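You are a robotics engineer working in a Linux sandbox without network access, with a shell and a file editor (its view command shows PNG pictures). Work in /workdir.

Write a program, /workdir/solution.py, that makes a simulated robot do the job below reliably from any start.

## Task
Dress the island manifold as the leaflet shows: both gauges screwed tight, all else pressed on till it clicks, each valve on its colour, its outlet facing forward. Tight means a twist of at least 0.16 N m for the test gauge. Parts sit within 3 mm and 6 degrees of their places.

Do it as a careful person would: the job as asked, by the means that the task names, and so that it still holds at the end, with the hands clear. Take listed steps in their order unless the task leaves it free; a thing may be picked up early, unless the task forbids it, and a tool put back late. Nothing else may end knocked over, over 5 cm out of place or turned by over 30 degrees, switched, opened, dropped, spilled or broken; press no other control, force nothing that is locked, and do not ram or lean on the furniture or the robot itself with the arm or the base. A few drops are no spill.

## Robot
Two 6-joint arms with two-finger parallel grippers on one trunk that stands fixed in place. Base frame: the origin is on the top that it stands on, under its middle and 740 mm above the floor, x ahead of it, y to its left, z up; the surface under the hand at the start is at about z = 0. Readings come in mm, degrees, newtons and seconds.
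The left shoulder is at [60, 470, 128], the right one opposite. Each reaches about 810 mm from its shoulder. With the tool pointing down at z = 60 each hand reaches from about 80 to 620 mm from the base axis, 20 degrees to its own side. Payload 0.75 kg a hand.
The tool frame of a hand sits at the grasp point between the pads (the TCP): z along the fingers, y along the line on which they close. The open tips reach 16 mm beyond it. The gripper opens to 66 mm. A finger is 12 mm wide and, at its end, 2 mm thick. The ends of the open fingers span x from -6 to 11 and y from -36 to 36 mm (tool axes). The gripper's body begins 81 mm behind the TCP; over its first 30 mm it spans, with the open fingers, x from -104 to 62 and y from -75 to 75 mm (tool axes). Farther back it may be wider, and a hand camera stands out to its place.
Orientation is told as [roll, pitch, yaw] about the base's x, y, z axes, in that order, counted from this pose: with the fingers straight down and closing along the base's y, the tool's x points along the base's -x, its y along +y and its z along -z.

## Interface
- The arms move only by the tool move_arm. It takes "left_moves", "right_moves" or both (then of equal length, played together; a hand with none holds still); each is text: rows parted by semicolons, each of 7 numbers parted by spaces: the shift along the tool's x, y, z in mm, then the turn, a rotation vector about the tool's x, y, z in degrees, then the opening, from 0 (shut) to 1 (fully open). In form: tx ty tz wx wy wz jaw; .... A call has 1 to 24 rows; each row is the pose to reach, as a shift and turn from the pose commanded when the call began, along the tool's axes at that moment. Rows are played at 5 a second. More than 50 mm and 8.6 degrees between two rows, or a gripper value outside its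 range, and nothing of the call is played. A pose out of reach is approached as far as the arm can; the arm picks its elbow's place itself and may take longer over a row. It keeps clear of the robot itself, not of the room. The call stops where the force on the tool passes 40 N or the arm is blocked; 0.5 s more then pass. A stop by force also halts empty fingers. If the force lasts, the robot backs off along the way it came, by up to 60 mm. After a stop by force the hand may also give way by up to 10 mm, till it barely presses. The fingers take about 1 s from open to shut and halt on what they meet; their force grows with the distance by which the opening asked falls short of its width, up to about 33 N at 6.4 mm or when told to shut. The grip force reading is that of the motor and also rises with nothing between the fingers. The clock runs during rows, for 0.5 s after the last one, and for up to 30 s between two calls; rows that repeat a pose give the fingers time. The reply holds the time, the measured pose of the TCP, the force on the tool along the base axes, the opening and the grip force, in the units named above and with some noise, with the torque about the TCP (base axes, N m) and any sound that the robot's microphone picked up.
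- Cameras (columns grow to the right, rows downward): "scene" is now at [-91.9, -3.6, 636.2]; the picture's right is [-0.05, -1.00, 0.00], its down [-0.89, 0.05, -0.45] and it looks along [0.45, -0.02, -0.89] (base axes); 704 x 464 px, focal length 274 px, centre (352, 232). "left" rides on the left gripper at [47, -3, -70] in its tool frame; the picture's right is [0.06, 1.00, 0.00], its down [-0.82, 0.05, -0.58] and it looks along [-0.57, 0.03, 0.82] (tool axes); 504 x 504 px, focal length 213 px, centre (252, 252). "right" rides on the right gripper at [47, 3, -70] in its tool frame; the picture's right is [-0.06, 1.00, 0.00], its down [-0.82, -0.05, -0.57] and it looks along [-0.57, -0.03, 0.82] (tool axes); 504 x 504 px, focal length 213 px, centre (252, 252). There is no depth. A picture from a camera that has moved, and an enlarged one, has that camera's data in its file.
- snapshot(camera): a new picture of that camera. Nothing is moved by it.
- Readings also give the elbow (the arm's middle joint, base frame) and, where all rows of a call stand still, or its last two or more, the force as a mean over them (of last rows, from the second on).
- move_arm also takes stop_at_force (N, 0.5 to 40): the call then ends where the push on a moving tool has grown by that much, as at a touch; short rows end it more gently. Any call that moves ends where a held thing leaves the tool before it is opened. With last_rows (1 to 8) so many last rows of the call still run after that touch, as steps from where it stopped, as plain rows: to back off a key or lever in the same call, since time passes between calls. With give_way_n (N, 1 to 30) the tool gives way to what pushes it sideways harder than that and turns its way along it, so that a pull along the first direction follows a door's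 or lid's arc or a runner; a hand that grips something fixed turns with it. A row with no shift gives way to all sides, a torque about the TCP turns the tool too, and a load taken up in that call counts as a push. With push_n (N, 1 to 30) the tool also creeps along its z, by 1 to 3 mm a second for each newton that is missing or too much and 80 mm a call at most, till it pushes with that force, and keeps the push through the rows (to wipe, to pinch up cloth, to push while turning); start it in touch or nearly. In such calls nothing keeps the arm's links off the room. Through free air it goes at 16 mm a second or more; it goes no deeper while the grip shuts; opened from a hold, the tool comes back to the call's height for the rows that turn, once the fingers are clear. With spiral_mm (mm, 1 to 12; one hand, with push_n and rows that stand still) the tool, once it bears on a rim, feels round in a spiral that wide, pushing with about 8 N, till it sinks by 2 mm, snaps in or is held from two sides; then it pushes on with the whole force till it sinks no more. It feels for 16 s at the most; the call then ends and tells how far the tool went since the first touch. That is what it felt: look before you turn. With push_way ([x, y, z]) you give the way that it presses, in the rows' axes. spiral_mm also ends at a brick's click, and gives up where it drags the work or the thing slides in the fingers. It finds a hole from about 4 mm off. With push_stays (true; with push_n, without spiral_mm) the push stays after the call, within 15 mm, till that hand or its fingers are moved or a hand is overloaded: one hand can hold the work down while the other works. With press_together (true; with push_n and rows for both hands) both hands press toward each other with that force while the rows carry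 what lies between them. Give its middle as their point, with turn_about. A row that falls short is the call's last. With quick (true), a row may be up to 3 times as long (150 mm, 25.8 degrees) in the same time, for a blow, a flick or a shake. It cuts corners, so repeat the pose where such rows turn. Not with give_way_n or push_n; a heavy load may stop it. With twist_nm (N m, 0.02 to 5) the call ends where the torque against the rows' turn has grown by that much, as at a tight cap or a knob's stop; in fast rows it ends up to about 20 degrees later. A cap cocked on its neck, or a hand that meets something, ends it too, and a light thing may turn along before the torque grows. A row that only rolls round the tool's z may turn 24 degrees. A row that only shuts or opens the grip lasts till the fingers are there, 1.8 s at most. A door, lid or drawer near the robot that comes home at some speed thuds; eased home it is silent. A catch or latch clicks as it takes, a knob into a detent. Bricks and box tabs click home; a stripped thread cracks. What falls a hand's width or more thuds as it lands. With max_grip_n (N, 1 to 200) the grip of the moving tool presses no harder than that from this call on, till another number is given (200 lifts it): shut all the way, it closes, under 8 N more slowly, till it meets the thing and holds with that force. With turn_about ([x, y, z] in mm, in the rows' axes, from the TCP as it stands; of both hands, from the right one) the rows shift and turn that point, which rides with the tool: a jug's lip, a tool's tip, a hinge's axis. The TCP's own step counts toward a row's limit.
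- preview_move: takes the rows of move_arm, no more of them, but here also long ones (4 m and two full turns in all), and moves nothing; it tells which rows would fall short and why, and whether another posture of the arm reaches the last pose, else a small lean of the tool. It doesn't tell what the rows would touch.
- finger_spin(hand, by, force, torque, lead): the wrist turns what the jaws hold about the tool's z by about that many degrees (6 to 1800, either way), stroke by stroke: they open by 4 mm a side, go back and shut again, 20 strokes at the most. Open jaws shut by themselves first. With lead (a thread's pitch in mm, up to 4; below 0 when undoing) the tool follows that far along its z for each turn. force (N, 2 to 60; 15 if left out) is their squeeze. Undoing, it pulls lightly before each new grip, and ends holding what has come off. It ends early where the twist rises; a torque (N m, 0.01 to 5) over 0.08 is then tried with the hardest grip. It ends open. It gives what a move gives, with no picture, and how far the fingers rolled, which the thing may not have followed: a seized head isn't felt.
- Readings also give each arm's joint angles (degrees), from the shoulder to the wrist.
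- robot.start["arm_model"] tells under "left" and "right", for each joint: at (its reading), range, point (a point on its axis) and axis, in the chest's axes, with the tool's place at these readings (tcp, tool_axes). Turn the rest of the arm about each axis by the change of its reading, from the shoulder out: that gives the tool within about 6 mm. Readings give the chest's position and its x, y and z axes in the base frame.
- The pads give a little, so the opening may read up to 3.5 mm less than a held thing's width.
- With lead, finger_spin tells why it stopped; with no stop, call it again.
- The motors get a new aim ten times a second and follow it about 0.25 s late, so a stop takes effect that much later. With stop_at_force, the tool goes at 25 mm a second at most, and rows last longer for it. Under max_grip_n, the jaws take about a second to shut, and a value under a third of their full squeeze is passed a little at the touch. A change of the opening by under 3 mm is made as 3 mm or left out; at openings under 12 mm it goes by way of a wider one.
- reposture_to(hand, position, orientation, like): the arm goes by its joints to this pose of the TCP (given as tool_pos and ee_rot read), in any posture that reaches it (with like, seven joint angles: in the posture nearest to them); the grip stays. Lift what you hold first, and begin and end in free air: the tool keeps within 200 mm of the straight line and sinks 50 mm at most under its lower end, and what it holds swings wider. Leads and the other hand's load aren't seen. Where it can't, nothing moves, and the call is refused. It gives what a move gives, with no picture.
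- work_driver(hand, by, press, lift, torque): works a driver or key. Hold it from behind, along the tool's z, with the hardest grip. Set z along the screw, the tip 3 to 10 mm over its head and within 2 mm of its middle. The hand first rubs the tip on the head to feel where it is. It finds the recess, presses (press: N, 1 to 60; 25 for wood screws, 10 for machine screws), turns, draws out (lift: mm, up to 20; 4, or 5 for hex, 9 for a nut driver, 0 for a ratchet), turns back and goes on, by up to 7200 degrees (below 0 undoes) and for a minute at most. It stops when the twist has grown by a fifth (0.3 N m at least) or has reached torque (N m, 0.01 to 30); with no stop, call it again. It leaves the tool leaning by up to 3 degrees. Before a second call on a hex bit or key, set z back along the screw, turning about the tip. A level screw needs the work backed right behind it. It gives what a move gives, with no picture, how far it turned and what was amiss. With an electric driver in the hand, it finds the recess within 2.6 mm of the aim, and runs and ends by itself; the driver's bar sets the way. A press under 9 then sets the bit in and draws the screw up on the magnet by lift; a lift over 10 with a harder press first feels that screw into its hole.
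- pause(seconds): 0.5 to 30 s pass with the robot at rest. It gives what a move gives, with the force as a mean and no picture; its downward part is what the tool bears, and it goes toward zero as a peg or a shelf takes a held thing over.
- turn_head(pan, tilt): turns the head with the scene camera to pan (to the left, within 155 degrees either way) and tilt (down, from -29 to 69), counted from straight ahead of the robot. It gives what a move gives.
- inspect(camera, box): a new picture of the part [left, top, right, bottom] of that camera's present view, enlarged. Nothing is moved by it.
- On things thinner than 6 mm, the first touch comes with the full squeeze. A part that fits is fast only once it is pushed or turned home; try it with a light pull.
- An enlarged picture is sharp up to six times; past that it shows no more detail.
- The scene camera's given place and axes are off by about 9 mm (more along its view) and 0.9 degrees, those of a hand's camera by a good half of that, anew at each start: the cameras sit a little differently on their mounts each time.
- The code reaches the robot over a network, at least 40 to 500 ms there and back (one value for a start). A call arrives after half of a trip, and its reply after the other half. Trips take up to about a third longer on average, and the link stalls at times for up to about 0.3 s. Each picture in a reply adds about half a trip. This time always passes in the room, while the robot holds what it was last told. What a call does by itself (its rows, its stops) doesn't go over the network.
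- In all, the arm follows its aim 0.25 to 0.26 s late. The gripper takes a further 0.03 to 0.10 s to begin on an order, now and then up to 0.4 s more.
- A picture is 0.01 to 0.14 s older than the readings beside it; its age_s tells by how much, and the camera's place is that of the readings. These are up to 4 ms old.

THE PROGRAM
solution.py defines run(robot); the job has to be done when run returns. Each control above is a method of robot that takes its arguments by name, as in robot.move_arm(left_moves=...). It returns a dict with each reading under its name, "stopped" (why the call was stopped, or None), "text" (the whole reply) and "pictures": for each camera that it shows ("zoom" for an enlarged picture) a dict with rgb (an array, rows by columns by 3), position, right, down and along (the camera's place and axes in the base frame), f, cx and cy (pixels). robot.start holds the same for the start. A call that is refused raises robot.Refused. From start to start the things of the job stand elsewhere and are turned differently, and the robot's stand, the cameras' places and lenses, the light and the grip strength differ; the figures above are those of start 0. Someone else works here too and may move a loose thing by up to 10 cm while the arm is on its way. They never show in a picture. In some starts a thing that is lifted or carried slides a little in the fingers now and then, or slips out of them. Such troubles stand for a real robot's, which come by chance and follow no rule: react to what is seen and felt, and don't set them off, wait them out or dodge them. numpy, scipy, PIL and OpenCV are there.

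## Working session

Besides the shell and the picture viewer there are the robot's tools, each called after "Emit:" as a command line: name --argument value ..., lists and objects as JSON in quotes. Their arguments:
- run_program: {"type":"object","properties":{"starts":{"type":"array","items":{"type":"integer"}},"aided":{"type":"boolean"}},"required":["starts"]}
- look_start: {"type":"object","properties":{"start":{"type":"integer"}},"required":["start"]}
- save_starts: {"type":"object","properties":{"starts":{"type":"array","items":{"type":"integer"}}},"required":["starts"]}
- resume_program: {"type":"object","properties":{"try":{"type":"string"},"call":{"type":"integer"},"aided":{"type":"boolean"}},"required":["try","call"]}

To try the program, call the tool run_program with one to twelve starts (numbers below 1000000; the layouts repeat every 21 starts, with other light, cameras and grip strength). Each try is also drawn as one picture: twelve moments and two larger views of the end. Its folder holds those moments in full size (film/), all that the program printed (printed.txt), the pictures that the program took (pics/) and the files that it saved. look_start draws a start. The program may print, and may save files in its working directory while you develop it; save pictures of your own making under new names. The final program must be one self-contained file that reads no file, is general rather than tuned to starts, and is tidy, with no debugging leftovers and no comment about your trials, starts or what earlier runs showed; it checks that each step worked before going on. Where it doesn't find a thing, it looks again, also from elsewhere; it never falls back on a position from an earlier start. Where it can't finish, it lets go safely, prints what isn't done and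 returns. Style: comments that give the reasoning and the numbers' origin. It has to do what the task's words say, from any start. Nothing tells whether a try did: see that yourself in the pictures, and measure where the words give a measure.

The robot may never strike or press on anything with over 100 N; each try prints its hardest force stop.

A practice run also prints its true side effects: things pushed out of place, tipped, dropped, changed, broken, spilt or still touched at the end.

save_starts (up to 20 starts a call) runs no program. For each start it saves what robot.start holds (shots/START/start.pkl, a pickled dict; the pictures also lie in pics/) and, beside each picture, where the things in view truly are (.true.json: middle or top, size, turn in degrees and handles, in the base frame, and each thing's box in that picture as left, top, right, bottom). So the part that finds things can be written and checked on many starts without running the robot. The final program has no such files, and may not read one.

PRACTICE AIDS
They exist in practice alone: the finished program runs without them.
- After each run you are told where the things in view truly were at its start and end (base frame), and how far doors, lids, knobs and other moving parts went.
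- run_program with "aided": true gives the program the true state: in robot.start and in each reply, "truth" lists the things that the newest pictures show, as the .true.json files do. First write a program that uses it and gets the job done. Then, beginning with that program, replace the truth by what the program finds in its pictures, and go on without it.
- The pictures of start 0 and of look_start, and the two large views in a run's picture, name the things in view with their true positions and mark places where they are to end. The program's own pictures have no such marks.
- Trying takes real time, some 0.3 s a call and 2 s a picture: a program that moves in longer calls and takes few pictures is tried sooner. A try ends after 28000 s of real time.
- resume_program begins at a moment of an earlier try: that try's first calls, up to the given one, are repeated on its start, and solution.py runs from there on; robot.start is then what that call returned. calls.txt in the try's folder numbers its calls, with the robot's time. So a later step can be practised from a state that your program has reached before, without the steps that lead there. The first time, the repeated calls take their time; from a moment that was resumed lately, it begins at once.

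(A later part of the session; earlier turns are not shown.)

```bash
cd /workdir; cat src/a_geom.py src/b_shape.py
```

```text
import itertools

import cv2
import numpy as np
from scipy.optimize import least_squares
from scipy.spatial.transform import Rotation


class Trouble(Exception):
    """A step did not work out; the job makes the arms safe, looks again and tries anew."""


# --------------------------------------------------------------------------------------------------
# Poses: 4 x 4 matrices, or stacks of them. Lengths are in mm, angles in degrees, forces in N.
# --------------------------------------------------------------------------------------------------

X, Y, Z = np.eye(3)
SAME = np.eye(4)
inv, norm = np.linalg.inv, np.linalg.norm


def shift(x=0.0, y=0.0, z=0.0):
    pose = np.zeros(np.broadcast(x, y, z).shape + (4, 4)) + SAME
    pose[..., 0, 3], pose[..., 1, 3], pose[..., 2, 3] = x, y, z
    return pose


def axis_turn(axis, angle):
    i, j = (axis + 1) % 3, (axis + 2) % 3
    pose = np.zeros(np.shape(angle) + (4, 4)) + SAME
    pose[..., i, i] = pose[..., j, j] = np.cos(np.radians(angle))
    pose[..., j, i] = np.sin(np.radians(angle))
    pose[..., i, j] = -pose[..., j, i]
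    return pose


def rot_x(angle):
    return axis_turn(0, angle)


def rot_y(angle):
    return axis_turn(1, angle)


def rot_z(angle):
    return axis_turn(2, angle)


def from_step(step):
    """The pose of a step: a shift and a rotation vector, as in a row of move_arm."""
    step = np.asarray(step, float)
    pose = shift(*step.T[:3])
    pose[..., :3, :3] = Rotation.from_rotvec(step[..., 3:], degrees=True).as_matrix()
    return pose


def to_step(pose):
    return np.concatenate([pose[..., :3, 3], Rotation.from_matrix(pose[..., :3, :3]).as_rotvec(degrees=True)], -1)


def carry(pose, points):
    points = np.asarray(points, float)
    return points @ np.swapaxes(pose[..., :3, :3], -1, -2) + (pose[..., None, :3, 3] if points.ndim > 1 else pose[..., :3, 3])


def unit(vector):
    return vector / np.maximum(norm(vector, axis=-1, keepdims=True), 1e-9)


def angle_between(a, b):
    return np.degrees(np.arccos(np.clip(np.sum(unit(a) * unit(b), -1), -1, 1)))


def bearing(x, y):
    return np.degrees(np.arctan2(y, x))


def wrap(angle):
    return (angle + 180) % 360 - 180


def grid(*ranges):
    return np.array(list(itertools.product(*ranges)), float)


def span(half, step):
    return np.arange(-round(half / step), round(half / step) + 1) * step


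# --------------------------------------------------------------------------------------------------
# Shapes: solids of cones and prisms, each with a material, that rays can be cast on.
# --------------------------------------------------------------------------------------------------

WOOD, BOARD, BRASS, COPPER, STEEL, WHITE, BLACK, RED, BLUE, GREEN, YELLOW, OTHER = range(12)


def rectangle(x, y):
    return [(x[0], y[0]), (x[1], y[0]), (x[1], y[1]), (x[0], y[1])]


class Shape:
    def __init__(self, spacing):
        self.spacing = spacing                  # between the sample points on an edge, mm
        self.cone_rows, self.prism_rows, self.edge_rows = [], [], []

    def turned(self, frame, *profile):
        """A turned surface about the frame's z: (radius, height), material, (radius, height), ..."""
        for (r0, h0), material, (r1, h1) in zip(profile[0::2], profile[1::2], profile[2::2]):
            h1 = h1 if abs(h1 - h0) > 0.01 else h0 + 0.01           # a flat ring is a very flat cone
            self.cone_rows.append([*frame[:3, 3], *frame[:3, 2], r0, h0, r1, h1, material])
        for radius, height in profile[0::2]:
            a = np.linspace(0, 2 * np.pi, int(6.3 * radius / self.spacing), endpoint=False)
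            out = np.c_[np.cos(a), np.sin(a), 0 * a]
            self.edge_rows.append(np.c_[carry(frame, radius * out + height * Z), np.cross(Z, out) @ frame[:3, :3].T])
        return self

    def prism(self, frame, corners, low, high, material, top_corners=None):
        """A convex prism along the frame's z, tapered if top_corners differ; corners go round anticlockwise."""
        foot = carry(frame, [(*corner, low) for corner in corners])
        top = carry(frame, [(*corner, high) for corner in top_corners or corners])
        sides, rise = np.roll(foot, -1, 0) - foot, top - foot
        normals = np.r_[unit(np.cross(sides, rise)), [-frame[:3, 2], frame[:3, 2]]]
        planes = np.c_[normals, np.sum(normals * np.r_[foot, [foot[0], top[0]]], 1)]
        middle = (foot + top).mean(0) / 2
        self.prism_rows.append((np.resize(planes, (8, 4)), [*middle, norm(np.r_[foot, top] - middle, axis=1).max(), material]))
        for start, way in [*zip(foot, sides), *zip(top, np.roll(top, -1, 0) - top), *zip(foot, rise)]:
            count = int(norm(way) / self.spacing)
            share = (np.arange(count)[:, None] + 0.5) / max(count, 1)
            self.edge_rows.append(np.c_[start + share * way, np.tile(unit(way), (count, 1))])
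        return self

    def box(self, frame, x, y, z, material):
        return self.prism(frame, rectangle(x, y), *z, material)

    def hexagon(self, frame, across, low, high, material):
        """A flat faces the frame's x."""
        a = np.radians(np.arange(30, 390, 60))
        return self.prism(frame, across / 3 ** 0.5 * np.c_[np.cos(a), np.sin(a)], low, high, material)

    def done(self):
        self.cones = np.array(self.cone_rows, float).reshape(-1, 11)
        self.planes = np.array([row[0] for row in self.prism_rows]).reshape(-1, 8, 4)
        self.edges = np.concatenate(self.edge_rows)
        r0, h0, r1, h1, material = self.cones[:, 6:].T
        balls = np.c_[self.cones[:, :3] + self.cones[:, 3:6] * (h0 + h1)[:, None] / 2,
                      np.hypot(np.maximum(r0, r1), (h1 - h0) / 2), material]
        self.balls = np.r_[balls, np.array([row[1] for row in self.prism_rows]).reshape(-1, 5)]
        low, high = self.edges[:, :3].min(0), self.edges[:, :3].max(0)
        self.middle, self.radius = (low + high) / 2, norm(high - low) / 2 + 2
        return self

    def cast(self, eye, rays):
        """Distance and material of the first hit of each unit ray; inf and WOOD for a miss."""
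        depth, material = np.full(len(rays), np.inf), np.full(len(rays), WOOD)
        to_ball = self.balls[:, :3] - eye
        touch = np.sum(to_ball ** 2, 1) - self.balls[:, 3] ** 2
        ray, solid = np.nonzero(rays @ to_ball.T > np.where(touch > 0, np.sqrt(np.abs(touch)), -np.inf))
        on_cone = solid < len(self.cones)
        reach = np.empty(len(ray))
        with np.errstate(invalid="ignore", divide="ignore"):
            reach[on_cone] = cone_hits(self.cones[solid[on_cone]], eye, rays[ray[on_cone]])
            reach[~on_cone] = prism_hits(self.planes[solid[~on_cone] - len(self.cones)], eye, rays[ray[~on_cone]])
        order = np.flatnonzero(np.isfinite(reach))
        order = order[np.argsort(-reach[order])]                    # the nearest hit is written last
        depth[ray[order]], material[ray[order]] = reach[order], self.balls[solid[order], 4]
        return depth, material

    def contour(self, eye):
        """Points and directions of all lines where an edge may show: corners, rims and cones' sides."""
        cones = self.cones[np.abs(self.cones[:, 9] - self.cones[:, 7]) > self.spacing / 2]
        origin, axis = cones[:, :3], cones[:, 3:6]
        r0, h0, r1, h1 = cones[:, 6:10].T[:, :, None]
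        height = np.sum((eye - origin) * axis, 1, keepdims=True)
        radial = eye - origin - height * axis
        # A line of sight grazes the cone at this angle round its axis, counted from the eye's side.
        cos = (r0 + (r1 - r0) * (height - h0) / (h1 - h0)) / np.maximum(norm(radial, axis=1, keepdims=True), 1e-6)
        cos = np.clip(cos, -1, 1)
        count = np.ceil(np.abs(h1 - h0)[:, 0] / self.spacing).astype(int)
        index = np.repeat(np.arange(len(cones)), count)
        share = ((np.arange(len(index)) - (np.cumsum(count) - count)[index] + 0.5) / count[index])[:, None]
        rows = [self.edges]
        for side in (-1, 1):
            out = cos * unit(radial) + side * np.sqrt(1 - cos ** 2) * np.cross(axis, unit(radial))
            start, way = origin + h0 * axis + r0 * out, (h1 - h0) * axis + (r1 - r0) * out
            rows.append(np.c_[start[index] + share * way[index], unit(way)[index]])
        rows = np.concatenate(rows)
        return rows[:, :3], rows[:, 3:]


def cone_hits(cones, eye, rays):
    offset, axis = eye - cones[:, :3], cones[:, 3:6]
    r0, h0, r1, h1 = cones[:, 6:10].T
    slope = (r1 - r0) / (h1 - h0)
    height, climb = np.sum(offset * axis, 1), np.sum(rays * axis, 1)
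    radius = r0 + slope * (height - h0)
    a = 1 - climb ** 2 * (1 + slope ** 2)
    b = np.sum(offset * rays, 1) - height * climb - radius * slope * climb
    c = np.sum(offset ** 2, 1) - height ** 2 - radius ** 2
    roots = (-b + np.array([[-1], [1]]) * np.sqrt(b * b - a * c)) / a
    share = (height + roots * climb - h0) / (h1 - h0)
    return np.where((roots > 0) & (share >= 0) & (share <= 1), roots, np.inf).min(0)


def prism_hits(planes, eye, rays):
    closing = np.einsum("npk,nk->np", planes[..., :3], rays)
    reach = (planes[..., 3] - planes[..., :3] @ eye) / closing
    enter = np.where(closing < 0, reach, -np.inf).max(1)
    leave = np.where(closing >= 0, reach, np.inf).min(1)
    return np.where((enter <= leave) & (enter > 0), enter, np.inf)


def cast_all(things, eye, rays):
    """The first hit on any of the (shape, pose) pairs: distance, material and the pair's index."""
    depth, material, owner = np.full(len(rays), np.inf), np.full(len(rays), WOOD), np.full(len(rays), -1)
    for index, (shape, pose) in enumerate(things):
        to_middle = carry(pose, shape.middle) - eye
        touch = to_middle @ to_middle - shape.radius ** 2
        near = np.flatnonzero(rays @ to_middle > (np.sqrt(touch) if touch > 0 else -np.inf))
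        if len(near):
            reach, found = shape.cast(carry(inv(pose), eye), rays[near] @ pose[:3, :3])
            first = reach < depth[near]
            depth[near[first]], material[near[first]], owner[near[first]] = reach[first], found[first], index
    return depth, material, owner
```

```bash
cd /workdir; cat src/d_see.py src/e_body.py
```

```text
# --------------------------------------------------------------------------------------------------
# Seeing: a picture's colours are read as materials, and shapes are fitted to it.
# --------------------------------------------------------------------------------------------------

WOOD_TINT = np.array([1.0, 0.825, 0.635], np.float32)       # the bench top, measured against the leaflet's white
BIN_LOW, BIN_STEP, BIN_COUNT = np.array([0.05, 0.0, -2.6]), np.array([0.008, 0.008, 0.15]), np.array([96, 90, 26])


def colour_features(colour):
    """Share of red, share of blue and log brightness. The small floor calms the grain in dark pixels."""
    total = colour.sum(-1) + 0.09
    return np.stack([(colour[..., 0] + 0.03) / total, (colour[..., 2] + 0.03) / total, np.log(total / 2.55)], -1)


def colour_bins(colour):
    cell = np.clip(((colour_features(colour) - BIN_LOW) / BIN_STEP).astype(np.int32), 0, BIN_COUNT - 1)
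    return (cell[..., 0] * BIN_COUNT[1] + cell[..., 1]) * BIN_COUNT[2] + cell[..., 2]


def likelihood_table():
    """Log likelihood of each colour bin under each material. WOOD and OTHER stand for any background."""
    centres = BIN_LOW + (np.indices(BIN_COUNT).reshape(3, -1).T + 0.5) * BIN_STEP
    density = np.zeros((OTHER + 1, len(centres)))
    for material, weight, *numbers in COLOURS:
        a, b, c = ((centres - numbers[:3]) / numbers[3:6]).T
        tie = numbers[6]
        square = (a * a - 2 * tie * a * b + b * b) / (1 - tie * tie) + c * c
        density[material] += weight * np.exp(-square / 2) / (15.75 * np.prod(numbers[3:6]) * np.sqrt(1 - tie * tie))
    clutter = density[:OTHER].mean(0)
    density[WOOD] = density[OTHER] = 0.75 * density[WOOD] + 0.1 * density[BOARD] + 0.08 * density[BLACK] + 0.07 * clutter
    return np.log(density + 0.15).astype(np.float32)


LIKELIHOOD = likelihood_table()
EVIDENCE = np.clip(LIKELIHOOD - LIKELIHOOD[WOOD], -2, 2) / 2     # for a material against the background, -1 to 1


def camera_pose(picture):
    axes = np.array([picture["right"], picture["down"], picture["along"]], float).T
    return from_step([*picture["position"], *Rotation.from_matrix(axes).as_rotvec(degrees=True)])


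class View:
    """A picture, where it was taken from, and the robot's own parts that may stand in it."""

    def __init__(self, picture, pose, wood_rgb, screens=()):
        self.pose, self.screens = pose, list(screens)
        self.focal, self.centre = picture["f"], np.array([picture["cx"], picture["cy"]]) - 0.5
        self.colour = cv2.GaussianBlur(picture["rgb"].astype(np.float32), (0, 0), 0.7) * (WOOD_TINT / np.float32(wood_rgb))
        self.size = np.array(self.colour.shape[1::-1])
        self.bins = colour_bins(self.colour)

    @property
    def eye(self):
        return self.pose[:3, 3]

    def project(self, points):
        local = (points - self.eye) @ self.pose[:3, :3]
        return self.focal * local[..., :2] / np.maximum(local[..., 2:], 1e-3) + self.centre

    def rays(self, pixels):
        return unit(np.c_[(pixels - self.centre) / self.focal, np.ones(len(pixels))]) @ self.pose[:3, :3].T

    def holds(self, pixels, margin=0):
        return np.all((pixels >= margin) & (pixels <= self.size - 1 - margin), -1)

    def bins_at(self, pixels):
        cell = np.clip(pixels + 0.5, 0, self.size - 1).astype(int)
        return self.bins[cell[..., 1], cell[..., 0]]

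    def on_level(self, pixels, height):
        rays = self.rays(pixels)
        return self.eye + rays * (height - self.eye[2]) / np.minimum(rays[:, 2:], -1e-3)

    def per_mm(self, point):
        return self.focal / max((point - self.eye) @ self.pose[:3, 2], 20)


def placed(group, pose):
    return [(shape, pose @ local) for shape, local in group]


def expected_edges(things, view, others):
    """Where edges between two materials should show: points, picture normals and both materials."""
    points, ways = [], []
    for shape, pose in things:
        local, way = shape.contour(carry(inv(pose), view.eye))
        points.append(carry(pose, local))
        ways.append(way @ pose[:3, :3].T * shape.spacing)
    points, ways = np.concatenate(points), np.concatenate(ways)
    pixels = view.project(points)
    along = view.project(points + ways) - pixels
    # Samples closer than 3 px tell nothing new: thin them out evenly.
    keep = view.holds(pixels, 4) & (np.arange(len(points)) * 0.618034 % 1 < norm(along, axis=1) / 3)
    points, pixels, normals = points[keep], pixels[keep], unit(along[keep] @ [[0, 1], [-1, 0]])
    beside = pixels[:, None] + normals[:, None] * np.array([-2.2, -0.6, 0.6, 2.2])[:, None]
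    hits = cast_all(things + others + view.screens, view.eye, view.rays(beside.reshape(-1, 2)))
    depth, material, owner = (values.reshape(-1, 4) for values in hits)
    material[material == OTHER] = WOOD
    front = np.where(depth[:, 1] < depth[:, 2], 1, 2)[:, None]
    distance = norm(points - view.eye, axis=1)
    shows = ((np.abs(np.take_along_axis(depth, front, 1)[:, 0] - distance) < 2 + 6 * np.sqrt(distance / view.focal))
             & (np.take_along_axis(owner, front, 1)[:, 0] < len(things)) & (depth.min(1) > distance - 14)
             & (material[:, 0] == material[:, 1]) & (material[:, 2] == material[:, 3]) & (material[:, 1] != material[:, 2]))
    return points[shows], normals[shows], material[shows, 1:3]


def find_edges(view, pixels, normals, materials, reach):
    """Search up to reach px along each normal for a colour step between the two materials; NaN for none."""
    steps = np.arange(-reach - 3, reach + 4)
    line = pixels[:, None] + normals[:, None] * steps[:, None]
    aside = (normals @ [[0, 1.2], [-1.2, 0]])[:, None]
    colour = sum(cv2.remap(view.colour, np.float32(line + side * aside), None, cv2.INTER_LINEAR,
                           borderMode=cv2.BORDER_REPLICATE) for side in (-1, 0, 1)) / 3
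    bins = colour_bins(colour)
    vote = np.clip(LIKELIHOOD[materials[:, :1], bins] - LIKELIHOOD[materials[:, 1:], bins], -2, 2) / 2
    before = (vote[:, :-6] + vote[:, 1:-5]) / 2
    after = (vote[:, 5:-1] + vote[:, 6:]) / 2
    slope = norm(colour[:, 2:] - colour[:, :-2], axis=2)
    left, here, right = slope[:, 1:-3], slope[:, 2:-2], slope[:, 3:-1]
    score = before - after + here / (here.max(1, keepdims=True) + 0.02) - 0.7 * (steps[3:-3] / reach) ** 2
    score[(here < left) | (here < right) | (here < 0.04) | (before - after < 0.7)] = -np.inf
    rows, best = np.arange(len(pixels)), score.argmax(1)
    left, here, right = left[rows, best], here[rows, best], right[rows, best]
    offset = best - reach + 0.5 * (left - right) / np.minimum(left - 2 * here + right, -1e-6)
    return np.where(np.isfinite(score[rows, best]), offset, np.nan)


class Fit:
    """pose; share of the expected edges that were found in place; their number; the step's covariance."""

    def __init__(self, pose, share, count, covariance):
        self.pose, self.share, self.count, self.covariance = pose, share, count, covariance

    @property
    def doubt(self):
        return np.sqrt(np.diag(self.covariance))


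def fit_edges(group, pose, views, others, frame, sigma, reaches, centre=None):
    """Move a rigid group of shapes from pose till its edges lie on those in the views.

    The group is expected at centre (pose if left out), give or take sigma: three shifts along and three
    turns about the axes of frame. reaches are the search lengths of the rounds, in mm at the group."""
    centre = pose if centre is None else centre
    step = to_step(inv(frame) @ pose @ inv(centre) @ frame)
    prior = np.diag(1 / np.square(sigma, dtype=float))
    information, share, count = prior, 0.0, 0
    for reach_mm in reaches:
        found, expected = [], 0
        for view in views:
            points, normals, materials = expected_edges(placed(group, pose), view, others)
            if len(points) < 6:
                continue
            pixels = view.project(points)
            scale = view.focal / np.median(norm(points - view.eye, axis=1))
            reach = int(np.clip(np.ceil(reach_mm * scale), 2, 40))
            offset = find_edges(view, pixels, normals, materials, reach)
            hit = np.isfinite(offset)
            expected += len(points)
            # An edge is good to half a pixel, and the shapes to 0.12 mm.
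            found.append((view, carry(inv(pose), points[hit]), normals[hit], np.sum(pixels * normals, 1)[hit] + offset[hit],
                          np.hypot(0.5, 0.12 * scale), reach))
        if not expected:
            break
        for tighten in (2, 3, 5, 8):
            moved = frame @ from_step(step)
            information, pull, count = prior.copy(), -prior @ step, 0
            for view, local, normals, target, noise, reach in found:
                points = carry(pose, local)
                miss = target - np.sum(view.project(points) * normals, 1)
                seen = (points - view.eye) @ view.pose[:3, :3]
                slope = np.c_[normals, -np.sum(normals * seen[:, :2], 1) / seen[:, 2]] * view.focal / seen[:, 2:]
                slope = slope @ view.pose[:3, :3].T @ frame[:3, :3]
                jacobian = np.c_[slope, np.radians(np.cross((points - moved[:3, 3]) @ frame[:3, :3], slope))]
                width = max(reach / tighten, 1.3 * noise)
                # Neighbouring samples err alike: count about four as one.
                weight = 1 / (1 + (miss / width) ** 2) ** 2 / (4 * noise ** 2)
                information += jacobian.T @ (jacobian * weight[:, None])
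                pull += jacobian.T @ (weight * miss)
                count += np.sum(np.abs(miss) < 2.5 * noise)
            step = step + np.linalg.solve(information, pull)
            pose = frame @ from_step(step) @ inv(frame) @ centre
        share = count / expected
    return Fit(pose, share, count, np.linalg.inv(information))


def surface_samples(things, view, others=(), number=500):
    """Points spread evenly over the things' outline in the view, their materials and the mm2 that each stands for."""
    shape, pose = things[0]
    middle = carry(pose, shape.middle)
    way = unit(middle - view.eye)
    across = unit(np.cross(way, view.pose[:3, 1]))
    pitch = 2.2 * shape.radius / np.sqrt(number)
    cells = grid(span(1.1 * shape.radius, pitch), span(1.1 * shape.radius, pitch))
    rays = unit(middle + cells[:, :1] * across + cells[:, 1:] * np.cross(way, across) - view.eye)
    depth, material, owner = cast_all(things + list(others), view.eye, rays)
    keep = (owner >= 0) & (owner < len(things)) & (material != OTHER)
    return view.eye + rays[keep] * depth[keep, None], material[keep], pitch ** 2


def evidence(view, points, materials, hidden=None):
    """For each point, how much its pixel speaks for its material; 0 where it can't be seen."""
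    pixels = view.project(points)
    votes = EVIDENCE[materials, view.bins_at(pixels)] * view.holds(pixels)
    if hidden is not None:
        cell = np.clip(pixels + 0.5, 0, view.size - 1).astype(int)
        votes = votes * ~hidden[cell[..., 1], cell[..., 0]]
    return votes


# --------------------------------------------------------------------------------------------------
# The robot's body: kinematics, and the room that it takes up.
# --------------------------------------------------------------------------------------------------

# Six joints with a ball wrist. The link lengths are those of robot.start["arm_model"].
SHOULDERS = {"left": (60, 470, 128), "right": (60, -470, 128)}
UPPER_ARM, FOREARM, HAND = (60, 0, 300), 300, 200
FULL_GAP = 66
# The range that plans may use: inside the joints' own, short of a straight elbow (11) and a straight wrist (0).
JOINT_LOW, JOINT_HIGH = np.array([-150, -70, 30, -110, 14, -168]), np.array([150, 66, 168, 110, 120, 168])


def arm_links(shoulder, joints):
    """The frames of upper arm, forearm and tool."""
    q = np.moveaxis(joints, -1, 0)
    upper = shoulder @ rot_z(q[0]) @ rot_y(q[1])
    fore = upper @ shift(*UPPER_ARM) @ rot_y(q[2] - 90)
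    return upper, fore, fore @ shift(FOREARM) @ rot_x(q[3]) @ rot_y(q[4]) @ rot_x(q[5]) @ rot_y(90) @ shift(z=HAND)


def arm_joints(shoulder, tool):
    """The joint angles for a tool pose, elbow up and wrist bent down; NaN out of reach."""
    wrist = inv(shoulder) @ tool @ shift(z=-HAND) @ rot_y(-90)
    x, y, z = np.moveaxis(wrist[..., :3, 3], -1, 0)
    upper, crook, far = norm(UPPER_ARM), bearing(UPPER_ARM[2], UPPER_ARM[0]), norm(wrist[..., :3, 3], axis=-1)
    with np.errstate(invalid="ignore"):
        at_shoulder = np.degrees(np.arccos((upper ** 2 + far ** 2 - FOREARM ** 2) / (2 * upper * far)))
        at_elbow = np.degrees(np.arccos((upper ** 2 + FOREARM ** 2 - far ** 2) / (2 * upper * FOREARM)))
    swing, lean, bend = bearing(x, y), 90 - crook - at_shoulder - bearing(np.hypot(x, y), z), 180 + crook - at_elbow
    rest = rot_y(90 - lean - bend) @ rot_z(-swing) @ wrist
    return np.stack([swing, lean, bend, bearing(-rest[..., 2, 0], rest[..., 1, 0]), angle_between(rest[..., :3, 0], X),
                     bearing(rest[..., 0, 2], rest[..., 0, 1])], -1)


def joint_room(joints):
    """How far the nearest joint is inside its range; below 0 outside of it or out of reach."""
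    return np.nan_to_num(np.minimum(joints - JOINT_LOW, JOINT_HIGH - joints).min(-1), nan=-90)


# The gripper in tool axes, measured from pictures. A finger: z, x from, x to, thickness.
FINGER = np.array([(-56, -28, 28, 26), (-12, -8, 17, 12), (16, -1, 7, 2)])
# Its boxes, each x, y and z from and to: slides, rail, hand camera, motor, second camera, its arm, wrist.
GRIPPER_BOXES = [((-26, 26), (-66, 66), (-76, -56)), ((-36, 38), (-76, 76), (-97, -74)), ((38, 62), (-12, 12), (-92, -68)),
                 ((-44, 14), (-30, 30), (-135, -97)), ((-112, -60), (-26, 26), (-135, -96)),
                 ((-60, -40), (-15, 15), (-135, -115)), ((-30, 30), (-30, 30), (-235, -135))]


def finger_shape(side):
    shape = Shape(10)
    for (z0, *back), (z1, *front) in zip(FINGER, FINGER[1:]):
        low, high = (rectangle((x0, x1), sorted((0, side * thick))) for x0, x1, thick in (back, front))
        shape.prism(SAME, low, z0, z1, OTHER, high)
    return shape.done()


def boxes_shape(*boxes):
    shape = Shape(20)
    for box in boxes:
        shape.box(SAME, *box, OTHER)
    return shape.done()


FINGER_SHAPES = {side: finger_shape(side) for side in (-1, 1)}
LINK_SHAPES = (boxes_shape(((-32, 32), (-50, 50), (0, 330)), ((0, 90), (-50, 50), (270, 330))),
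               boxes_shape(((0, 330), (-45, 45), (-35, 35))), boxes_shape(*GRIPPER_BOXES))


def box_balls(box, pitch):
    """Balls (x, y, z, radius) that fill a box out to its edges."""
    radius = min(high - low for low, high in box) / 2
    middles = grid(*[np.linspace(low + radius, high - radius, int(np.ceil((high - low - 2 * radius) / pitch)) + 1)
                     for low, high in box])
    return np.c_[middles, np.full(len(middles), 1.3 * radius)]


# The arm's links and the gripper's body keep 6 mm more distance than the fingers, whose place is known best.
SPARE = [0, 0, 0, 6]
FOREARM_BALLS = np.array([(x, 0, 0, 42) for x in range(0, 301, 60)]) + SPARE
UPPER_ARM_BALLS = np.array([(0, 0, z, 42) for z in range(50, 301, 50)])
GRIPPER_BALLS = np.concatenate([box_balls(box, 30) for box in GRIPPER_BOXES[1:]]) + SPARE
FINGER_POINTS = np.array([(x, y, z, 0) for z in (16, 11, 5, -3, -12, -23, -34, -45, -56, -66)
                          for x in np.linspace(*(np.interp(z, FINGER[:, 0], FINGER[:, i]) for i in (1, 2)), 3)
                          for y in (0, np.interp(z, FINGER[:, 0], FINGER[:, 3]) + 7 * (z < -50))])


def gripper_balls(gap):
    finger = FINGER_POINTS + (0, gap / 2, 0, 0)
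    return np.r_[finger, finger * (1, -1, 1, 1), GRIPPER_BALLS]


def carry_balls(pose, balls):
    middles = carry(pose, balls[:, :3])
    return np.concatenate([middles, np.broadcast_to(balls[:, 3:], middles.shape[:-1] + (1,))], -1)


class Solid:
    """An obstacle: a box from z = low to high whose upright edges are rounded; with no width, a cylinder."""

    def __init__(self, pose, low, high, radius=0.0, half_x=0.0, half_y=0.0):
        self.pose, self.radius = pose @ shift(z=(low + high) / 2), radius
        self.half = np.array([half_x, half_y, (high - low) / 2])
        self.bounds = np.abs(self.pose[:3, :3]) @ (self.half + (radius, radius, 0))

    def moved(self, pose):
        return Solid(pose @ self.pose, -self.half[2], self.half[2], self.radius, *self.half[:2])

    def distance(self, points):
        x, y, z = np.moveaxis(np.abs((points - self.pose[:3, 3]) @ self.pose[:3, :3]) - self.half, -1, 0)
        side = np.hypot(np.maximum(x, 0), np.maximum(y, 0)) + np.minimum(np.maximum(x, y), 0) - self.radius
        return np.hypot(np.maximum(side, 0), np.maximum(z, 0)) + np.minimum(np.maximum(side, z), 0)


def box_solid(pose, x, y, z):
    return Solid(pose @ shift(np.mean(x), np.mean(y)), *z, 0, np.ptp(x) / 2, np.ptp(y) / 2)


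def clearance(balls, solids, enough=30.0):
    """For each set of balls (sets by balls by 4), its least distance from the solids, up to enough."""
    least = np.full(len(balls), enough)
    low, high = (balls[..., :3] - balls[..., 3:]).min(1) - enough, (balls[..., :3] + balls[..., 3:]).max(1) + enough
    for solid in solids:
        middle = solid.pose[:3, 3]
        near = np.all((low < middle + solid.bounds) & (high > middle - solid.bounds), 1)
        if near.any():
            least[near] = np.minimum(least[near], (solid.distance(balls[near, :, :3]) - balls[near, :, 3]).min(1))
    return least
```

```bash
cd /workdir; cat dev/models.py dev/col0.py dev/eng.py dev/cal1.py dev/tools.py
```

```text
# parametric dev versions of the models
class D(dict):
    __getattr__=dict.__getitem__
MAN=D(row=42,ye=150,yn=90,y1=25,dy=60,zt=45.7,rt=13.9,zs=87.4,rs=7.6,rb=6.05,zc=65.3,rc=11.5,zb=18.00,bx0=-89,bx1=89,by0=-200,by1=200,sl=16.4,rsl=14.7,re=17.1,re2=16,ze=89.6,zr=86.7,rr=15,rh=16.2,yh0=134,yh1=175.3,yend=-182.40,ycap=-173.3,rcap=15.2,yc1=119.5,yc2=-125.2,wc=6.5,rcl=15.2,zn=78.8,zh=65.5,hx=21.7,rn=7.8,xl0=-86.7,xl1=-69.5,yl0=124.8,yl1=174.9,yo0=-115.1,yo1=15,ta=90,tw=5.50,tl=17,tr=15,xr=66,zra=10,wr=8)
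def manifold(p=MAN):
    s=Shape(3.0)
    s.box(UP,(p.bx0,p.bx1),(p.by0,p.by1),(0,p.zb),OTHER)
    for y in ((p.yl0,p.yl1),(p.yo0,p.yo1)): s.box(UP,(p.xl0,p.xl1),y,(p.zb,p.zb+.2),WHITE)
    for y in (p.yc1,p.yc2): s.box(UP,(-p.xr,p.xr),(y-p.wr,y+p.wr),(p.zb,p.zb+p.zra),OTHER)
    for x,ring,cols in ((-p.row,BLUE,(None,BLUE,GREEN,WHITE)),(p.row,RED,(None,RED,YELLOW,None))):
        tube=shift(x,0,p.zt)@rot_x(-90)
        s.turned(tube,(0,p.yend),COPPER,(p.rcap,p.yend),COPPER,(p.rcap,p.ycap),COPPER,(p.rt,p.ycap),COPPER,(p.rt,p.yh0),BRASS,(p.rh,p.yh0),BRASS,(p.rh,p.yh1),BRASS,(0,p.yh1))
        for y in (p.yc1,p.yc2): s.turned(tube,(p.rt,y-p.wc),STEEL,(p.rcl,y-p.wc),STEEL,(p.rcl,y+p.wc),STEEL,(p.rt,y+p.wc))
        s.turned(shift(x,p.ye),(p.re2,p.zt),BRASS,(p.re2,p.zt+16),BRASS,(p.re,p.zt+17),BRASS,(p.re,p.zr),BRASS,(p.rr,p.zr),ring,(p.rr,p.ze),ring,(11.3,p.ze),ring,(0,p.ze-12))
        s.hexagon(shift(x,p.yn),p.hx,p.zt+10,p.zh,BRASS).turned(shift(x,p.yn),(p.rn,p.zh),BRASS,(p.rn,p.zn-1.5),BRASS,(4,p.zn),OTHER,(0,p.zn))
        for i,c in enumerate(cols):
            y=p.y1-i*p.dy
            s.turned(shift(x,y),(p.rc-1,p.zt),c or COPPER,(p.rc-1,p.zc-1.5),COPPER,(p.rc,p.zc-1.5),COPPER,(p.rc,p.zc),COPPER,(p.rs,p.zc),COPPER,(p.rs,p.zs-.8),COPPER,(p.rs-.8,p.zs),COPPER,(p.rb,p.zs),BLACK,(0,p.zs))
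            if c:
                s.turned(tube,(p.rsl,y-p.sl),c,(p.rsl,y+p.sl))
                s.box(shift(x,y,p.zt)@rot_y(-p.ta),(-p.tw,p.tw),(-p.tl,p.tl),(p.tr-.2,p.tr),WHITE)
    return s.done()
VAL=D(r0=12.58,h1=4.43,r1=13.55,h2=7.14,r2=13.88,h3=19.11,h4=20.24,r4=11.22,h5=26.00,r5=10.03,h6=45.64,h7=51.79,hx=19.99,rs=3.78,h8=63.67,ho=35.84,ro=6.20,xo=18.10,xe=26.77,ox=15.49,rb=8.2)
def valve(c,p=VAL):
    s=Shape(1.2)
    s.turned(UP,(0,12),c,(p.rb,1),c,(p.r0,0),c,(p.r0,p.h1),BRASS,(p.r1,p.h1),BRASS,(p.r1,p.h2),c,(p.r2,p.h2),c,(p.r2,p.h3),BRASS,(p.r1,p.h3),BRASS,(p.r1,p.h4),BRASS,(p.r4,p.h5),BRASS,(p.r5,p.h5),BRASS,(p.r5,p.h6))
    s.hexagon(UP,p.hx,p.h6,p.h7,BRASS).turned(UP,(p.rs,p.h7),STEEL,(p.rs,p.h8-1.2),STEEL,(p.rs-1,p.h8),STEEL,(0,p.h8))
    o=shift(z=p.ho)@rot_y(90)
    s.turned(o,(p.ro,7),BRASS,(p.ro,p.xo)).hexagon(o,p.ox,p.xo,p.xe,STEEL)
    return s.done()
ARR=D(r0=13.06,h1=4.36,r1=13.48,h2=20.46,r2=11.35,h3=27.49,hx=23.1,h4=32.33,r=11.39,h5=48.33,h6=66.8,h7=71.53,h8=74.87,h9=86.13,r9=8.64,h10=93,rb=8.2)
def arrester(p=ARR):
    s=Shape(1.5)
    s.turned(UP,(0,12),WHITE,(p.rb,1),WHITE,(p.r0,0),WHITE,(p.r0,p.h1),BRASS,(p.r1,p.h1),BRASS,(p.r1,p.h2),BRASS,(p.r2,p.h3),BRASS,(p.hx/1.9,p.h3),BRASS,(p.hx/1.9,p.h4),BRASS,(p.r,p.h4),COPPER,(p.r,p.h5),WHITE,(p.r,p.h6),BLUE,(p.r,p.h7),WHITE,(p.r,p.h8),COPPER,(p.r,p.h9),COPPER,(p.r9,p.h10-1),COPPER,(0,p.h10))
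    return s.done()
CAP=D(r0=12.8,h1=4.6,r1=13.5,h2=21.6,r2=11.2,h3=28,r3=10.3,h4=31.6,rb=8.2)
def cap(p=CAP):
    s=Shape(1.2)
    s.turned(UP,(0,12),WHITE,(p.rb,1),WHITE,(p.r0,0),STEEL,(p.r0,p.h1),BRASS,(p.r1,p.h1),BRASS,(p.r1,p.h2),BRASS,(p.r2,p.h3),BRASS,(p.r3,p.h4),BRASS,(0,p.h4))
    return s.done()
GAU=D(rn=14.5,hn=17,rk=10,h1=30.2,r=25.46,h2=46.45,r2=25.5,h3=50,rd=23,hd=47.5,rh=2.3)
def gauge(p=GAU):
    s=Shape(1.8)
    s.turned(UP,(0,8),OTHER,(7,0),BRASS,(p.rn,0),BRASS,(p.rn,p.hn),BRASS,(p.rk,p.hn),BRASS,(p.rk,p.h1),BLACK,(p.r,p.h1),BLACK,(p.r,p.h2),STEEL,(p.r2,p.h2),STEEL,(p.r2,p.h3),STEEL,(p.rd,p.h3),STEEL,(p.rd,p.hd),WHITE,(p.rh,p.hd),BLACK,(0,p.hd))
    return s.done()
WHE=D(rh=8,h1=7.5,r=16.9,h2=16.2,r2=14.8,h3=18.7,rc=5.45,h4=19)
def wheel(c,p=WHE):
    s=Shape(1.2)
    s.turned(UP,(0,6),OTHER,(3.5,0),c,(p.rh,0),c,(p.rh,p.h1),c,(p.r,p.h1),c,(p.r,p.h2),c,(p.r2,p.h3),c,(p.rc,p.h3),STEEL,(p.rc,p.h4),STEEL,(0,p.h4))
    return s.done()
PIP=D(r=11.1,rb=8.5,h=110)
def pipe(c,p=PIP):
    s=Shape(2.0)
    s.turned(UP,(0,0),OTHER,(p.rb,0),c,(p.r,0),c,(p.r,p.h-.8),c,(p.r-.8,p.h),c,(p.rb,p.h),OTHER,(0,p.h))
    return s.done()
COLOURS=[(WOOD,1,.407,.258,-.1,.014,.014,.35,-.7),(BOARD,1,.446,.21,.0,.015,.018,.35,-.7),(BRASS,1,.51,.115,-.1,.04,.045,.45,-.7),
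(COPPER,1,.55,.17,-.3,.04,.03,.4,-.6),(STEEL,1,.345,.32,0,.02,.02,.45,-.7),(WHITE,1,.34,.325,.35,.015,.018,.3,-.7),(BLACK,1,.35,.32,-1.5,.05,.04,.5,-.5),
(RED,1,.62,.19,-.45,.045,.025,.4,-.8),(BLUE,1,.21,.49,-.1,.04,.05,.45,-.8),(GREEN,1,.25,.28,-.4,.04,.03,.4,0),(YELLOW,1,.5,.09,.05,.03,.035,.3,-.6)]
import os
_c='col1.py' if os.path.exists('/workdir/dev/col1.py') else 'col0.py'
import numpy as np
UP=np.eye(4)
def pose_of(R=None,p=(0,0,0)):
    t=np.eye(4); t[:3,3]=p
    if R is not None: t[:3,:3]=R
    return t
for f in ('../src/a_geom.py','../src/b_shape.py',_c,'../src/d_see.py','models.py'): exec(open(os.path.join('/workdir/dev',f)).read())
from tools import *
import lib0, time
np.set_printoptions(suppress=True,precision=2,linewidth=170)
def overlay(view,things,others=[],k=2,rgb=None,reach=3):
    im=np.clip(view.colour*150,0,255).astype(np.uint8)
    im=cv2.resize(im,None,fx=k,fy=k,interpolation=cv2.INTER_CUBIC)
    P,n,m=expected_edges(things,view,others)
    if len(P):
        u=view.project(P); o=find_edges(view,u,n,m,reach)
        for a,b in zip(u,o): cv2.circle(im,tuple(((a+.5)*k*16-8).astype(int).tolist()),14,(0,255,0) if abs(b)<1.3 else ((255,0,255) if np.isfinite(b) else (0,255,255)),-1,cv2.LINE_AA,4)
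    return im
def fingers(tool,gap):
    s=Shape(50)
    for g in (-1,1):
        # frame: z along tool x
        F=pose_of(np.array([[0,0,1.],[g,0,0],[0,g,0]]))
        c=[(gap/2-1.5,19*g),(gap/2-1.5,-80*g),(gap/2+38,-80*g),(gap/2+5,19*g)]
        s.prism(F,c if g>0 else c[::-1],-10,14,OTHER)
    return [(s.done(),tool)]
def locate(group,pose,view,half=(7,7,7),stepa=1.75):
    # coarse search over turns of the camera
    P,m,_=surface_samples(placed(group,pose),view,view.screens,6000)
    k=(m!=BOARD)&view.holds(view.project(P),-60); P,m=P[k],m[k]
    G=grid(*[span(h,stepa) for h in half]); Rm=Rotation.from_rotvec(G,degrees=True).as_matrix()
    loc=(P-view.eye)@view.pose[:3,:3]
    Q=np.einsum('hij,nj->hni',Rm,loc)@view.pose[:3,:3].T+view.eye
    sc=evidence(view,Q,m).sum(1); i=sc.argmax()
    return view.pose@pose_of(Rm[i])@inv(view.pose)@pose
from scipy.spatial import cKDTree
def param_ba(build,par,fixed,views,poses,reaches,frame_h=0,psig=3.0,pose_sig=(30,30,30,10,10,10),others=None,verbose=True):
    par=D({k:v+(0 if k in fixed else 1.234e-3) for k,v in par.items()}); free=[k for k in par if k not in fixed]; poses=[p.copy() for p in poses]
    for reach_mm in reaches:
        S=build(par); SP=[build(D({**par,k:par[k]+1e-5})) for k in free]
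        H=np.eye(len(free))/psig**2; g=np.zeros(len(free)); tot=[];cache=[]
        for i,v in enumerate(views):
            oth=others[i] if others else []
            poses[i]=fit_edges([(S,UP)],poses[i],[v],oth,poses[i]@shift(z=frame_h),pose_sig,[reach_mm]).pose; pose=poses[i]
            P,n,m=expected_edges([(S,pose)],v,oth)
            if len(P)<10: continue
            u=v.project(P); sc=v.focal/np.median(norm(P-v.eye,axis=1)); R=int(np.clip(np.ceil(reach_mm*sc),2,40))
            o=find_edges(v,u,n,m,R); k=np.isfinite(o); tot.append(np.mean(np.abs(o)<1)); P,n,o,u=P[k],n[k],o[k],u[k]
            eye=carry(inv(pose),v.eye); A=S.contour(eye)[0]; idx=cKDTree(A).query(carry(inv(pose),P))[1]
            J=[]
            for s in SP:
                B=s.contour(eye)[0]
                J.append(np.sum((v.project(carry(pose,B[idx]))-u)*n,1)/1e-5 if len(B)==len(A) else 0*o)
            K=[np.sum((v.project(carry(pose@shift(z=frame_h)@from_step(e*1e-4)@shift(z=-frame_h),A[idx]))-u)*n,1)/1e-4 for e in np.eye(6)]
            J=np.clip(np.array(J).T,-50,50);K=np.array(K).T; w=1/(1+(o/max(R/2.5,.8))**2)/(.25+(.1*sc)**2)
            KK=K.T@(K*w[:,None])+np.diag(1/np.square(pose_sig)); JK=J.T@(K*w[:,None])
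            H+=J.T@(J*w[:,None])-JK@np.linalg.solve(KK,JK.T); g+=J.T@(w*o)-JK@np.linalg.solve(KK,K.T@(w*o)); cache.append((i,KK,JK,K.T@(w*o)))
        d=np.linalg.solve(H,g)
        for k,x in zip(free,d): par[k]+=x
        for i,KK,JK,b in cache: poses[i]=poses[i]@shift(z=frame_h)@from_step(np.linalg.solve(KK,b-JK.T@d))@shift(z=-frame_h)
        if verbose: print(reach_mm,'%.3f'%np.mean(tot),'max step %.2f'%np.abs(d).max(),flush=True)
    sd=np.sqrt(np.diag(np.linalg.inv(H)))
    print('D('+','.join('%s=%.2f'%kv for kv in par.items())+')'); print('weak:',[k for k,s in zip(free,sd) if s>.3])
    return par,poses
from eng import *
def camnom(h):
    s=-lib0.SG[h]
    return pose_of(Rotation.from_matrix(np.array([[.06*s,.998,0],[-.8165,.049*s,-.5755],[-.5745,.0345*s,.8178]]).T).as_matrix(),[47.2,-2.8*s,-69.5])
CAL={'left':np.array([1.34,.31,-.16,-3.43,.02,1.17,1.38,3.61,-3.69,-.36,-.24,-.02]),'right':np.array([1.18,.5,-.56,-1.93,.27,-.18,-4.06,-1.18,7.51,.31,.41,0])}
TM=shift(318.28,10.8,0)@rot_z(-.06)
wood={'left':(165,143,107),'right':(220,185,137),'scene':(143,114,80)}
def true_tool(h,read): return lib0.fk(h,lib0.ik(h,read)+CAL[h][:6])
def view1(p,gap=66):
    h=p['e']['args']['camera']; t=true_tool(h,camera_pose(p)@inv(camnom(h)))
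    return View(p,t@from_step(CAL[h][6:])@camnom(h),wood[h],fingers(t,gap))
def coarse(S,rests,v,at,half=12,yaws=range(0,360,15)):
    best=(-1e9,None)
    G=np.c_[grid(span(half,2),span(half,2)),np.zeros(len(span(half,2))**2)]
    for r in rests:
        for y in yaws:
            p=shift(*at)@rot_z(y)@r; P,m,a=surface_samples([(S,p)],v)
            sc=evidence(v,P[None]+G[:,None],m).sum(1)*a; i=sc.argmax()
            if sc[i]>best[0]: best=(sc[i],shift(*G[i])@p)
    return best
import pickle, glob, numpy as np, os
from PIL import Image, ImageDraw
def load(run):
    d=glob.glob(f'/workdir/runs/{run:03d}_*')[0] if isinstance(run,int) else run
    L=pickle.load(open(d+'/log.pkl','rb'))
    fs=sorted([f for f in glob.glob(d+'/pics/*.png') if int(os.path.basename(f).split('_')[0])>0],key=lambda f:int(os.path.basename(f).split('_')[0])); k=0
    for e in L:
        for c,p in e['pics'].items(): p['file']=fs[k]; k+=1
    return L
def pics(L,tag=None):
    out=[]
    for e in L:
        for c,p in e['pics'].items():
            if tag is None or e['tag']==tag:
                p['rgb']=np.array(Image.open(p['file']).convert('RGB')); p['e']=e; out.append(p)
    return out
def sheet(ims,name,cols=3,size=None,labels=None):
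    ims=[Image.open(i).convert('RGB') if isinstance(i,str) else (Image.fromarray(i) if isinstance(i,np.ndarray) else i) for i in ims]
    if size: ims=[i.resize((size,round(i.height*size/i.width)),Image.LANCZOS) for i in ims]
    w=max(i.width for i in ims); h=max(i.height for i in ims)
    W=Image.new('RGB',(w*cols,h*((len(ims)+cols-1)//cols)))
    for k,i in enumerate(ims):
        W.paste(i,((k%cols)*w,(k//cols)*h)); ImageDraw.Draw(W).text(((k%cols)*w+3,(k//cols)*h+3),str(labels[k] if labels else k),fill='yellow')
    W.save('/workdir/pics/'+name+'.png')
```

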